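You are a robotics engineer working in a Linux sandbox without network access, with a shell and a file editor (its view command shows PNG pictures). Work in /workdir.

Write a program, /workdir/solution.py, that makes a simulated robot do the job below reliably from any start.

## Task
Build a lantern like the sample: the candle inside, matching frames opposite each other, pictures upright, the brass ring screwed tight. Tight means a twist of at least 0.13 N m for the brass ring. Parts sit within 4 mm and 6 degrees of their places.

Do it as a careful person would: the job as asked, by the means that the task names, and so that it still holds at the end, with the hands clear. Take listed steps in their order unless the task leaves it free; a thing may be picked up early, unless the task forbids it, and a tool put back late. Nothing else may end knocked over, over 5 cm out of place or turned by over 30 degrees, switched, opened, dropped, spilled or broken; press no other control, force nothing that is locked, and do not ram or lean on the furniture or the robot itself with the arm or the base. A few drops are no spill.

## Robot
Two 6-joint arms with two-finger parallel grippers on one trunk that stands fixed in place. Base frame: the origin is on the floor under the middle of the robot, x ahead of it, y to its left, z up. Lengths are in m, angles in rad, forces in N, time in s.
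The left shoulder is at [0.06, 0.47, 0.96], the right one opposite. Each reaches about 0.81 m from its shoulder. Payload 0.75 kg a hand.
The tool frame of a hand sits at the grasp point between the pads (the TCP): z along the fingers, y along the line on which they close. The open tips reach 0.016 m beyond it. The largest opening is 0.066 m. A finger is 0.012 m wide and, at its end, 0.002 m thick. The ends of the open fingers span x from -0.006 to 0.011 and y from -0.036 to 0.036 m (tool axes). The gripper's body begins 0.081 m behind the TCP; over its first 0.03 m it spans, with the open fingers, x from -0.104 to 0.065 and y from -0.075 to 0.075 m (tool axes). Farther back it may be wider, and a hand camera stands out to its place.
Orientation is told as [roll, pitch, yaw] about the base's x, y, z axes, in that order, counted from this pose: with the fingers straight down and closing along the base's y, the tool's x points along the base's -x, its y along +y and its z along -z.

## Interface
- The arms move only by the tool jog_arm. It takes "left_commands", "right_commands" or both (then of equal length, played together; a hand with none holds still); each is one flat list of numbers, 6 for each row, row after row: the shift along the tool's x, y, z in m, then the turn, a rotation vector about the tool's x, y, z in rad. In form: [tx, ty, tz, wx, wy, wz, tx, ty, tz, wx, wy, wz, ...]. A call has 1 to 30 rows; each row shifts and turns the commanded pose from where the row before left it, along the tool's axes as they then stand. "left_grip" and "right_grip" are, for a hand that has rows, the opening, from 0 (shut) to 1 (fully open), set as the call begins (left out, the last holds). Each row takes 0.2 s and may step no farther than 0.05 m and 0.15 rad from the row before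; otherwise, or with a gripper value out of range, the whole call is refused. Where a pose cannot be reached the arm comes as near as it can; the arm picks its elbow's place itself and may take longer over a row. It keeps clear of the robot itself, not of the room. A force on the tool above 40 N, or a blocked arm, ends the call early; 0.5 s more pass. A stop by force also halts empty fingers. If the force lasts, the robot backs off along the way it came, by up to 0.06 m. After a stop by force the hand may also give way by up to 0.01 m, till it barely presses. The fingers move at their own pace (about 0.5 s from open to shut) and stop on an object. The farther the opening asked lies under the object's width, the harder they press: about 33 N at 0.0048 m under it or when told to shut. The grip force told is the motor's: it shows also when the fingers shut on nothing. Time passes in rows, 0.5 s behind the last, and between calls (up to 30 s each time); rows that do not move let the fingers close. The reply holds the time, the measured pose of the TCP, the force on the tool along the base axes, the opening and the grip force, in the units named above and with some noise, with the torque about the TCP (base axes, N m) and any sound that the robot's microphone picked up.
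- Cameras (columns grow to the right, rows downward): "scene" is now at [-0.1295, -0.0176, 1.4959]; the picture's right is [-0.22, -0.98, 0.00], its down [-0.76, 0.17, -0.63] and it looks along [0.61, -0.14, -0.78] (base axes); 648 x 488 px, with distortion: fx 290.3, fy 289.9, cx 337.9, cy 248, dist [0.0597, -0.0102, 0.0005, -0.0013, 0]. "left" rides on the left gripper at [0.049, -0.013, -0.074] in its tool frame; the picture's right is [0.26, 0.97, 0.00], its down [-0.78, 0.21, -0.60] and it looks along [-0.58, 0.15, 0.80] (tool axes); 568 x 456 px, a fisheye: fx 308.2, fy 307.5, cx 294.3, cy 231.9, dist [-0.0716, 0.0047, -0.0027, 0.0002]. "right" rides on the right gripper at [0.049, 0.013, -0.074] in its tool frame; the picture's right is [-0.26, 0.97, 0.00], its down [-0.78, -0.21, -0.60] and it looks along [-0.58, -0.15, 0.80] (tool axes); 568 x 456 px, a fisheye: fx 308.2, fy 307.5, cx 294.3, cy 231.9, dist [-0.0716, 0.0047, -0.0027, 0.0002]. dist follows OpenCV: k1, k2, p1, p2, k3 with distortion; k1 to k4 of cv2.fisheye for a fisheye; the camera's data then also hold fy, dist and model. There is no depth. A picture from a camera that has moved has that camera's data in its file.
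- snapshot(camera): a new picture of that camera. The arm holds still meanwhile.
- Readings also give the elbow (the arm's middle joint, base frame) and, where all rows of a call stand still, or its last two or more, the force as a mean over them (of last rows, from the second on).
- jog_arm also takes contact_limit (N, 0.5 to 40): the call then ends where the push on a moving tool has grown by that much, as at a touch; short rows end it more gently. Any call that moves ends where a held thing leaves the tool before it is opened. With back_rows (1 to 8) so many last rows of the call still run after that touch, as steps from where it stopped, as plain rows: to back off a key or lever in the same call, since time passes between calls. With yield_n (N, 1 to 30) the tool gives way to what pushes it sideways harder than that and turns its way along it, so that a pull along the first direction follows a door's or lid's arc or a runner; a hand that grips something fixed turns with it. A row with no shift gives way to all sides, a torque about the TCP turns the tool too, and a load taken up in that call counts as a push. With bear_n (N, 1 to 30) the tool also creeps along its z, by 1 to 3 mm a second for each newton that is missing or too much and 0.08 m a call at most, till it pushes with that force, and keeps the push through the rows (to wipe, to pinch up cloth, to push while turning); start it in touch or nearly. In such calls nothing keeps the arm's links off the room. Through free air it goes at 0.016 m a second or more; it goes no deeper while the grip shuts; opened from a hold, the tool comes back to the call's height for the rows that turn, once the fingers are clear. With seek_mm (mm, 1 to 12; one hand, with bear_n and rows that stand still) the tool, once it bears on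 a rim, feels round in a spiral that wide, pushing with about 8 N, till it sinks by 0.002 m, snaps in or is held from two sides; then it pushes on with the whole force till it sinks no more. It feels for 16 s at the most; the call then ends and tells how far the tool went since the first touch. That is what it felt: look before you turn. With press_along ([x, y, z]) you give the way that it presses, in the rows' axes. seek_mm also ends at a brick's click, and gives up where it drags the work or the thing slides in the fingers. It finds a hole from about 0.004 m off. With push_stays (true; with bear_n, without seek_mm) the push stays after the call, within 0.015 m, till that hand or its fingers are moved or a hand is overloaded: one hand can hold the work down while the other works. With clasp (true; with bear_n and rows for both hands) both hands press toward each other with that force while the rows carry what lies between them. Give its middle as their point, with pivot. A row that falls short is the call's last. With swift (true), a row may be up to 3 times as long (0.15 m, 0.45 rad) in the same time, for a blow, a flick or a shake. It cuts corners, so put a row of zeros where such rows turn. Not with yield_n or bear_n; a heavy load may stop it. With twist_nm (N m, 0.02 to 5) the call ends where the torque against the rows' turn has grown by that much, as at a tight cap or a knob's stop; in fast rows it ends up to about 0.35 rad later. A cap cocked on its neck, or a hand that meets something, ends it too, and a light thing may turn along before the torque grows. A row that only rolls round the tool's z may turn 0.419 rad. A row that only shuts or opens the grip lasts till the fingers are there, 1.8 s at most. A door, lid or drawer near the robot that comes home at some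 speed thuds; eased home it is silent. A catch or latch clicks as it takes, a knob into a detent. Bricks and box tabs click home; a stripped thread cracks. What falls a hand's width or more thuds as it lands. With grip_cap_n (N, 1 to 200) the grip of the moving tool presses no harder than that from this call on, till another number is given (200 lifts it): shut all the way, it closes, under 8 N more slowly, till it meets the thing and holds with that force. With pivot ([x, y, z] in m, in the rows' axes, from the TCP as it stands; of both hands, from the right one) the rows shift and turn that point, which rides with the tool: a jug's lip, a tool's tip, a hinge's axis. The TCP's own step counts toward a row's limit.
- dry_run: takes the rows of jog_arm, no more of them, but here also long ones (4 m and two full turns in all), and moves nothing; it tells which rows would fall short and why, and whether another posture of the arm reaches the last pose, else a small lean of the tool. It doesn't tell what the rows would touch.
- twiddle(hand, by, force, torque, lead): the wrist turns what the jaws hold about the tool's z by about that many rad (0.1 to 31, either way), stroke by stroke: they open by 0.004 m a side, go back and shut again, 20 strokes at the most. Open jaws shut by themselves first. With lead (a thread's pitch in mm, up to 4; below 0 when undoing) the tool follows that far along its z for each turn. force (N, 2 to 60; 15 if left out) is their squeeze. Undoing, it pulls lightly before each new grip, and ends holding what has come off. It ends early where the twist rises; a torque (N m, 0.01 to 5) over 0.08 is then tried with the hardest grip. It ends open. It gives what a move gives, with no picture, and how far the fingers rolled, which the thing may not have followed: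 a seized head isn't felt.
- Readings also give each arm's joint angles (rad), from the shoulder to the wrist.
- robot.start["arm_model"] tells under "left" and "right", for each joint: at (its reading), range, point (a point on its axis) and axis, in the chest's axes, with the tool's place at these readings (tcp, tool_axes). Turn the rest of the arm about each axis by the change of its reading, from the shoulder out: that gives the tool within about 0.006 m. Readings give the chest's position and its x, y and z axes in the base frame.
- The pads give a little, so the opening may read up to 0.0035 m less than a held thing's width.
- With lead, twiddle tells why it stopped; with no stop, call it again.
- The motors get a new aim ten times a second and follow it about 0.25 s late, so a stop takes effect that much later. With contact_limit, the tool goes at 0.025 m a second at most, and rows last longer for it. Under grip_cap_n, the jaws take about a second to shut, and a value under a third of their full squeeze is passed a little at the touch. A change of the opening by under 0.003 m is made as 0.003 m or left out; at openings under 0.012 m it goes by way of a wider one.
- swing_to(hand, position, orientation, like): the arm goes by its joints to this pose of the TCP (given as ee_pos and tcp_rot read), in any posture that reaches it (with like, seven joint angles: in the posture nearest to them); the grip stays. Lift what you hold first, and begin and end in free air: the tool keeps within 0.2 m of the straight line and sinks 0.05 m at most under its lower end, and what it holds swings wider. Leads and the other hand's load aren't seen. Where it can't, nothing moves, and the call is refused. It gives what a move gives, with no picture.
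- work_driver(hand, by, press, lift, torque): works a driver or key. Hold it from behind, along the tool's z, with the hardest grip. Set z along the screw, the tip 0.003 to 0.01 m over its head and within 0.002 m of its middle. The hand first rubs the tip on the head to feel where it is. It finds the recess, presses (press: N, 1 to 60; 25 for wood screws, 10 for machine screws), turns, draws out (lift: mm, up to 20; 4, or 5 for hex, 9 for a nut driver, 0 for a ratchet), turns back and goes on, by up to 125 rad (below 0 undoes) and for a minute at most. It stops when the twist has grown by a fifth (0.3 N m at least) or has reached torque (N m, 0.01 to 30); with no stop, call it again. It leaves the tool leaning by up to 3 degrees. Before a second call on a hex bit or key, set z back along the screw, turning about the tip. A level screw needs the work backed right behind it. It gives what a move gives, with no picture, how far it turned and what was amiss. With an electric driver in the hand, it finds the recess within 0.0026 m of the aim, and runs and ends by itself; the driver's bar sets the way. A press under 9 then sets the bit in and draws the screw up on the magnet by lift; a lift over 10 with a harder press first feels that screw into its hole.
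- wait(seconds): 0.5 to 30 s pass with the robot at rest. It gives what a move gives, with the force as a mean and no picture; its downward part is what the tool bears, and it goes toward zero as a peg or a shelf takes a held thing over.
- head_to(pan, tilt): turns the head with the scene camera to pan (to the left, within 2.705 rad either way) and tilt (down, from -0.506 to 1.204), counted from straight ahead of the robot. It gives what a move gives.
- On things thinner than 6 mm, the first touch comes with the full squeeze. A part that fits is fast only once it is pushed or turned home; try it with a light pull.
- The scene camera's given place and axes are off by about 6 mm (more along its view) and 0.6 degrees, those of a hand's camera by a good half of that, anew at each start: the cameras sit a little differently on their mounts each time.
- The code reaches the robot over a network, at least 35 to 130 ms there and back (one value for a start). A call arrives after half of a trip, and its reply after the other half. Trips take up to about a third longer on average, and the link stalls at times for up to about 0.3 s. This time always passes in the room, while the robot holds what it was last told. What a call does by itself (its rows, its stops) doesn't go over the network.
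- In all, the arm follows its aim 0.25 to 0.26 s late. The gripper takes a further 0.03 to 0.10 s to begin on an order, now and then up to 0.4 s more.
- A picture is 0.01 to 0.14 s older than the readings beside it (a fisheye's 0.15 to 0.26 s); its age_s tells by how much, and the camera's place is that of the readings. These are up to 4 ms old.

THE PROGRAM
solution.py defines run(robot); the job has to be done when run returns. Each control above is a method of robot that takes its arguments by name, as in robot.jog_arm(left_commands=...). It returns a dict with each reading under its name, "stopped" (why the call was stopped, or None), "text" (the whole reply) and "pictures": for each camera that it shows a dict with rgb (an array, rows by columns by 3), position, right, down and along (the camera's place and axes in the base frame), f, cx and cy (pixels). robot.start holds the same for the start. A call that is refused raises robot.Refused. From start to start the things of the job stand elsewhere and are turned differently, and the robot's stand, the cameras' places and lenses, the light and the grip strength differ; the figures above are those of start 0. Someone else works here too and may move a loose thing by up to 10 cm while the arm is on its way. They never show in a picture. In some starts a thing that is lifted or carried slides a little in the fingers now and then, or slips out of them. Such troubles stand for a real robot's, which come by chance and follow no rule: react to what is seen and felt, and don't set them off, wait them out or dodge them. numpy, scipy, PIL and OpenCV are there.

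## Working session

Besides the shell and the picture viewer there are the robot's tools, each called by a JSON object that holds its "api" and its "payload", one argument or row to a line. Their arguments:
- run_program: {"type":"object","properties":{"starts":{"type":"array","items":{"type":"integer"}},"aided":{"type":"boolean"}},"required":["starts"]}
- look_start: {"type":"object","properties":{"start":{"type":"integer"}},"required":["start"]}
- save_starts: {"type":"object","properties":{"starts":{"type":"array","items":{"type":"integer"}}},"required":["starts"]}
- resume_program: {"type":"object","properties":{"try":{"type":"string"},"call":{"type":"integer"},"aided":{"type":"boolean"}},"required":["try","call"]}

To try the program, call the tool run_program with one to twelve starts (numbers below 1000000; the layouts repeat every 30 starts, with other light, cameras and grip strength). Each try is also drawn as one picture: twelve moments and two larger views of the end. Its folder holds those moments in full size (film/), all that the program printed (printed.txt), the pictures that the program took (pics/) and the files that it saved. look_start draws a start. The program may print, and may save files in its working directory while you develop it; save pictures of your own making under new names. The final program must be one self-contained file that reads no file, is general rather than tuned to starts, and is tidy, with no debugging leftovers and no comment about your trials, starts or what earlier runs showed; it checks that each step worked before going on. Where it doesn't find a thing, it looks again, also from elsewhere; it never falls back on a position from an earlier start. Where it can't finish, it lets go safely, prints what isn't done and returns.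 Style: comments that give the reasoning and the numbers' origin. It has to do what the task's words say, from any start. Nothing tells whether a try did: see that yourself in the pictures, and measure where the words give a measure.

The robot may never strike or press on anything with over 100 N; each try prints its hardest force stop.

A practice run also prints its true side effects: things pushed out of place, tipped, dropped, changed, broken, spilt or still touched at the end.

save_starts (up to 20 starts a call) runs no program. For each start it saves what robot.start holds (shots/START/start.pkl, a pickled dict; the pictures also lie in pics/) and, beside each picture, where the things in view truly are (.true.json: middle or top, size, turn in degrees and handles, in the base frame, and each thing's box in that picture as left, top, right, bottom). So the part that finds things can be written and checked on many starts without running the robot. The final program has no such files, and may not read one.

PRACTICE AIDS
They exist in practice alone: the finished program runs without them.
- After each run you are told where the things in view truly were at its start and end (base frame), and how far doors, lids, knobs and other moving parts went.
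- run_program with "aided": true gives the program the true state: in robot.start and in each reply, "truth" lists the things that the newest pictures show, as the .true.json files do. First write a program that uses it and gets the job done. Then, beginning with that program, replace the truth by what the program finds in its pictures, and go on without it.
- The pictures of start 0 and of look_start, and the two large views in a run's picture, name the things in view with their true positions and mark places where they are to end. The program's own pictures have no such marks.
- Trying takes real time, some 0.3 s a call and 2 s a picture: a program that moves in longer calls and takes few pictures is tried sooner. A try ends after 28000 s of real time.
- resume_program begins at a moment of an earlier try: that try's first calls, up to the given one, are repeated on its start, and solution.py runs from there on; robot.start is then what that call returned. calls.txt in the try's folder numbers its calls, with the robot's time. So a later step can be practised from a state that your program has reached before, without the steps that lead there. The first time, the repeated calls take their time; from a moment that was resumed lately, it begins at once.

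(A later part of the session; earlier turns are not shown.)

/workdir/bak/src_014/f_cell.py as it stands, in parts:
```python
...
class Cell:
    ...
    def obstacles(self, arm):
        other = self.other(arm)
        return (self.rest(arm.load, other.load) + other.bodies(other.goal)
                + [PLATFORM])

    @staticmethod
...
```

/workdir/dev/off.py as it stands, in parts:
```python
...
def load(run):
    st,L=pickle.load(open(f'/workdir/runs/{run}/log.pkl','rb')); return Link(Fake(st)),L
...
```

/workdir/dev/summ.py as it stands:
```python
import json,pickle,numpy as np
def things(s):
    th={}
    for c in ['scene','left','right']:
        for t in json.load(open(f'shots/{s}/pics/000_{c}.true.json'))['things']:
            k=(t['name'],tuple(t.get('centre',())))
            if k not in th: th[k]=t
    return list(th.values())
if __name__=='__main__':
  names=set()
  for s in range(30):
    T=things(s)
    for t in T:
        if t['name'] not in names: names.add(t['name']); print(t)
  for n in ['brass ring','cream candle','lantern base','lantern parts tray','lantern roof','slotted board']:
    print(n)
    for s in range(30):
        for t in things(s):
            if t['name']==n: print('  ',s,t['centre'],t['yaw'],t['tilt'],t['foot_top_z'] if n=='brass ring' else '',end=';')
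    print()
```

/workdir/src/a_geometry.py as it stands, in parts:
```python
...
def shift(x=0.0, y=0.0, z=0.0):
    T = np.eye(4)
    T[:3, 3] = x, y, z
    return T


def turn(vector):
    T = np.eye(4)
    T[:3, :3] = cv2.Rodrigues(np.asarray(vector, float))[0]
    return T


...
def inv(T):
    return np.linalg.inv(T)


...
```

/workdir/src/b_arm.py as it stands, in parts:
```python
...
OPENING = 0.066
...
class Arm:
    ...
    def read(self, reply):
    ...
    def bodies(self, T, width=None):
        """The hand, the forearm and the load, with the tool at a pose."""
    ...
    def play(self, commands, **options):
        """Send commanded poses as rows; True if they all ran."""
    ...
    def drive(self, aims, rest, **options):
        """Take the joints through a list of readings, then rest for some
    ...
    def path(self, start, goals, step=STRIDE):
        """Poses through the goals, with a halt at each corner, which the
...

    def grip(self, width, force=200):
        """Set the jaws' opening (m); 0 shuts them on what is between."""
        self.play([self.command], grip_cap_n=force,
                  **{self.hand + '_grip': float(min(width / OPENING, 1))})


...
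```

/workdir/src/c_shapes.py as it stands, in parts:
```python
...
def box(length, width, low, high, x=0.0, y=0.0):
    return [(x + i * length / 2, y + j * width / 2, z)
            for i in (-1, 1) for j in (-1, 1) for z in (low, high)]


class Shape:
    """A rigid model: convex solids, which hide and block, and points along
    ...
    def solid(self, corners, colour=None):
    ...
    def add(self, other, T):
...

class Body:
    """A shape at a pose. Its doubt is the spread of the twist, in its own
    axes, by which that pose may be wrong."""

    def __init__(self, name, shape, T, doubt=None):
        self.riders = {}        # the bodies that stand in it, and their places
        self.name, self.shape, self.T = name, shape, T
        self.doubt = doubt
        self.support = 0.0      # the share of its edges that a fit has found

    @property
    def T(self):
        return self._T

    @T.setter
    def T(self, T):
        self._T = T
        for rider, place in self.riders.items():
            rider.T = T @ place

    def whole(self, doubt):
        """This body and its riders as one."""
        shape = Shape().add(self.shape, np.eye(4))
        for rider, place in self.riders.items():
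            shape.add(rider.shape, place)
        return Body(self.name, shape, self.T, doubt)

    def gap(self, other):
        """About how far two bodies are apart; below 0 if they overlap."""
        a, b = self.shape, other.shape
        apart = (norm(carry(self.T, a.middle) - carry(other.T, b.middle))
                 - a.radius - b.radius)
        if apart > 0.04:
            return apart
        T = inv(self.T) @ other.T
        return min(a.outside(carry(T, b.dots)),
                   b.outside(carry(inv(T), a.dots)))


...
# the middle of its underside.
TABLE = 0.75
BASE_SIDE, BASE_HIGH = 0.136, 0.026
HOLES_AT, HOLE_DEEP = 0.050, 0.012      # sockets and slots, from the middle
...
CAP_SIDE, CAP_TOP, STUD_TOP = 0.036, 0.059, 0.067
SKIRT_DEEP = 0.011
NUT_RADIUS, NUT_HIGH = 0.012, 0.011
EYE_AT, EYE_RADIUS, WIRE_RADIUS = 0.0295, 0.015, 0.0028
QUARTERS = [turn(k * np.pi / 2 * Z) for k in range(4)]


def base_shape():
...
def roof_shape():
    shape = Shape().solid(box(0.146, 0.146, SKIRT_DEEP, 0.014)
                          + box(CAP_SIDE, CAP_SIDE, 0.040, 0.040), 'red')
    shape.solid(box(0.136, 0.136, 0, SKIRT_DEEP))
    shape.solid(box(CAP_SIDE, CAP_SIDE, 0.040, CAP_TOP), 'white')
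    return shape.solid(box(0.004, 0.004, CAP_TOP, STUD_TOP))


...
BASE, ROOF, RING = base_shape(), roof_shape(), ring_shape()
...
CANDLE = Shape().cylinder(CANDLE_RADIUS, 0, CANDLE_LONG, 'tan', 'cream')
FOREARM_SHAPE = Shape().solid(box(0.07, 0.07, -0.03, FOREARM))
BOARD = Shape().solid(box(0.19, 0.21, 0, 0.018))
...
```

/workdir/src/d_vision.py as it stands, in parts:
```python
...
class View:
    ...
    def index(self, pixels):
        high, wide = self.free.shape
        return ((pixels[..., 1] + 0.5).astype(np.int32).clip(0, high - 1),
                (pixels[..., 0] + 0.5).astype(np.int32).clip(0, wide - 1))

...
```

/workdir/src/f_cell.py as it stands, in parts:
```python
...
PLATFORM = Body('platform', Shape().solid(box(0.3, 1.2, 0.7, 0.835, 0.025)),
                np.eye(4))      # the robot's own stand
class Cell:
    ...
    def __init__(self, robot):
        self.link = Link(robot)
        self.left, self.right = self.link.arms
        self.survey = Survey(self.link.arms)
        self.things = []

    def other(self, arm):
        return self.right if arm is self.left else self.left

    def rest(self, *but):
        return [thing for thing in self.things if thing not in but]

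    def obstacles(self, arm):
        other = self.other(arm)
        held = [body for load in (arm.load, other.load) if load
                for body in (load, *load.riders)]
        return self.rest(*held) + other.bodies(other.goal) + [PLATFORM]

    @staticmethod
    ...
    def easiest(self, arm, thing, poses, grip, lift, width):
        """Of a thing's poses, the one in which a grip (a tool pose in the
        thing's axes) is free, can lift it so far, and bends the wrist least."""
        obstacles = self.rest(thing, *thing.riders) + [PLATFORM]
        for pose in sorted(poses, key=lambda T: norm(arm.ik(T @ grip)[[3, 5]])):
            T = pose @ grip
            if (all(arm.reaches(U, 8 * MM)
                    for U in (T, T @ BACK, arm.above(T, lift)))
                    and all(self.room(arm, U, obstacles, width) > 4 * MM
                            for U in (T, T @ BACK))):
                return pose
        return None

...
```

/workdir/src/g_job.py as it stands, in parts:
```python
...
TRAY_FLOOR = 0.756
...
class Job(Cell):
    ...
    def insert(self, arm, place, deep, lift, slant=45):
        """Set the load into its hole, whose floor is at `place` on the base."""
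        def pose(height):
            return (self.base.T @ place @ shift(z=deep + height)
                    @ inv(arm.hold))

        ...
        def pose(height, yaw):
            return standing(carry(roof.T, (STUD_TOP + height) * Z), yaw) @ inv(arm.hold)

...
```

```bash
cd /workdir && cp -r src bak/src_016 && python3 - <<'E'
import re
p='src/c_shapes.py'; s=open(p).read()
a=s.index('class Body:'); b=s.index('    def gap(self, other):')
s=s[:a]+'''class Body:
    """A shape at a pose. Its doubt is the spread of the twist, in its own
    axes, by which that pose may be wrong."""

    def __init__(self, name, shape, T, doubt=None):
        self.name, self.shape, self.doubt = name, shape, doubt
        self.riders = []        # the bodies that stand in it and move with it
        self.support = 0.0      # the share of its edges that a fit has found
        self.relabel(T)

    def relabel(self, T):
        """Call another of a symmetrical body's equal poses its own."""
        self._T = T

    @property
    def T(self):
        return self._T

    @T.setter
    def T(self, T):
        for rider in self.riders:
            rider.T = T @ inv(self._T) @ rider.T
        self._T = T

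    def whole(self, doubt):
        """This body and its riders as one."""
        shape = Shape().add(self.shape, np.eye(4))
        for rider in self.riders:
            shape.add(rider.shape, inv(self.T) @ rider.T)
        return Body(self.name, shape, self.T, doubt)

'''+s[b:]
s=s.replace('''QUARTERS = [turn(k * np.pi / 2 * Z) for k in range(4)]
''','''QUARTERS = [turn(k * np.pi / 2 * Z) for k in range(4)]
HALVES = QUARTERS[::2]
''')
s=s.replace("SKIRT_DEEP = 0.011\n","EAVE_AT, SKIRT_DEEP = 0.011, 0.008\n").replace("box(0.146, 0.146, SKIRT_DEEP, 0.014)","box(0.146, 0.146, EAVE_AT, 0.014)").replace("box(0.136, 0.136, 0, SKIRT_DEEP)","box(0.136, 0.136, 0, EAVE_AT)")
s=s.replace("TABLE = 0.75\n","TABLE, TRAY_FLOOR = 0.75, 0.756\n")
s=s.replace('''FOREARM_SHAPE =''','''# The sample is known by its roof, which its pedestal lifts to this height.
SAMPLE_ROOF = 0.897
SAMPLE = (Shape().add(ROOF, np.eye(4)).add(RING, shift(z=CAP_TOP))
          .solid(box(0.14, 0.14, TABLE - SAMPLE_ROOF, 0)))
FOREARM_SHAPE =''')
open(p,'w').write(s)

p='src/b_arm.py'; s=open(p).read()
s=s.replace('''    def grip(self, width, force=200):
        """Set the jaws' opening (m); 0 shuts them on what is between."""
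        self.play([self.command], grip_cap_n=force,
                  **{self.hand + '_grip': float(min(width / OPENING, 1))})
''','''    def roll(self, angle):
        """Turn the last joint alone, so that the others keep up their push."""
        self.goal = self.goal @ turn(angle * Z)
        self.drive([self.aim + angle * np.eye(6)[5]], 0)

    def grip(self, width):
        """Set the jaws' opening (m); 0 shuts them on what is between."""
        self.play([self.command], grip_cap_n=200,
                  **{self.hand + '_grip': float(min(width / OPENING, 1))})
''')
open(p,'w').write(s)

p='src/f_cell.py'; s=open(p).read()
s=s.replace('''        self.things = []

''','''        self.things = []
        self.zones = [PLATFORM]     # room to keep out of, which hides nothing

''',1)
s=s.replace("other.bodies(other.goal) + [PLATFORM]","other.bodies(other.goal) + self.zones").replace("self.rest(thing, *thing.riders) + [PLATFORM]","self.rest(thing) + self.zones")
s=s.replace('''    def rest(self, *but):
        return [thing for thing in self.things if thing not in but]
''','''    def rest(self, *but):
        """All things but some and their riders."""
        but = [body for thing in but if thing for body in (thing, *thing.riders)]
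        return [thing for thing in self.things if thing not in but]
''')
s=s.replace('''        held = [body for load in (arm.load, other.load) if load
                for body in (load, *load.riders)]
        return self.rest(*held) + other.bodies(other.goal) + self.zones
''','''        return (self.rest(arm.load, other.load) + other.bodies(other.goal)
                + self.zones)
''')
open(p,'w').write(s)
E
git status 2>/dev/null | head -1; grep -n "SKIRT_DEEP\|TRAY_FLOOR" src/*.py | head; python3 - <<'E'
import sys; sys.path.insert(0,'/workdir/dev')
import os; os.chdir('/workdir')
from summ import things
for s in (0,7,12,22):
    for t in things(s):
        if 'sample' in t['name'] or 'lantern' in t['name'] and 'tray' not in t['name']: print(s,t)
E
```

```text
src/c_shapes.py:134:TABLE, TRAY_FLOOR = 0.75, 0.756
src/c_shapes.py:142:EAVE_AT, SKIRT_DEEP = 0.011, 0.008
src/g_job.py:3:TRAY_FLOOR = 0.756
src/g_job.py:21:    middle = shift(spot[0], spot[1], TRAY_FLOOR + 0.008)
src/g_job.py:22:    return spun(shift(spot[0], spot[1], TRAY_FLOOR), range(0, 180, 20)) + [
src/g_job.py:87:            for spot in sorted(view.spots('brass', TRAY_FLOOR + 0.01), key=lambda spot: norm(spot - guess)):
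0 {'name': 'lantern base', 'centre': [0.422, -0.083, 0.763], 'size': [0.136, 0.136, 0.026], 'yaw': 156.0, 'tilt': 0, 'foot_top_z': [0.75, 0.776], 'box': [289, 234, 341, 279]}
0 {'name': 'lantern roof', 'centre': [0.43, -0.392, 0.789], 'size': [0.146, 0.146, 0.066], 'yaw': -91.0, 'tilt': 0, 'foot_top_z': [0.756, 0.822], 'box': [379, 218, 437, 258]}
7 {'name': 'lantern base', 'centre': [0.416, -0.098, 0.763], 'size': [0.136, 0.136, 0.026], 'yaw': 28.0, 'tilt': 0, 'foot_top_z': [0.75, 0.776], 'box': [303, 258, 370, 317]}
7 {'name': 'lantern roof', 'centre': [0.423, -0.398, 0.789], 'size': [0.146, 0.146, 0.066], 'yaw': -89.0, 'tilt': 0, 'foot_top_z': [0.756, 0.822], 'box': [404, 247, 470, 293]}
12 {'name': 'lantern base', 'centre': [0.43, -0.089, 0.763], 'size': [0.136, 0.136, 0.026], 'yaw': -8.0, 'tilt': 0, 'foot_top_z': [0.75, 0.776], 'box': [277, 195, 323, 236]}
12 {'name': 'lantern roof', 'centre': [0.439, -0.397, 0.789], 'size': [0.146, 0.146, 0.066], 'yaw': -93.0, 'tilt': 0, 'foot_top_z': [0.756, 0.822], 'box': [355, 172, 408, 210]}
12 {'name': 'sample lantern', 'centre': [0.427, -0.613, 0.877], 'size': [0.146, 0.146, 0.254], 'yaw': -110.0, 'tilt': 0, 'foot_top_z': [0.75, 1.004], 'box': [412, 117, 481, 197]}
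22 {'name': 'lantern base', 'centre': [0.468, -0.008, 0.763], 'size': [0.136, 0.136, 0.026], 'yaw': -86.0, 'tilt': 0, 'foot_top_z': [0.75, 0.776], 'box': [264, 224, 314, 269]}
22 {'name': 'lantern roof', 'centre': [0.492, -0.293, 0.789], 'size': [0.146, 0.146, 0.066], 'yaw': -89.0, 'tilt': 0, 'foot_top_z': [0.756, 0.822], 'box': [344, 207, 397, 246]}
```

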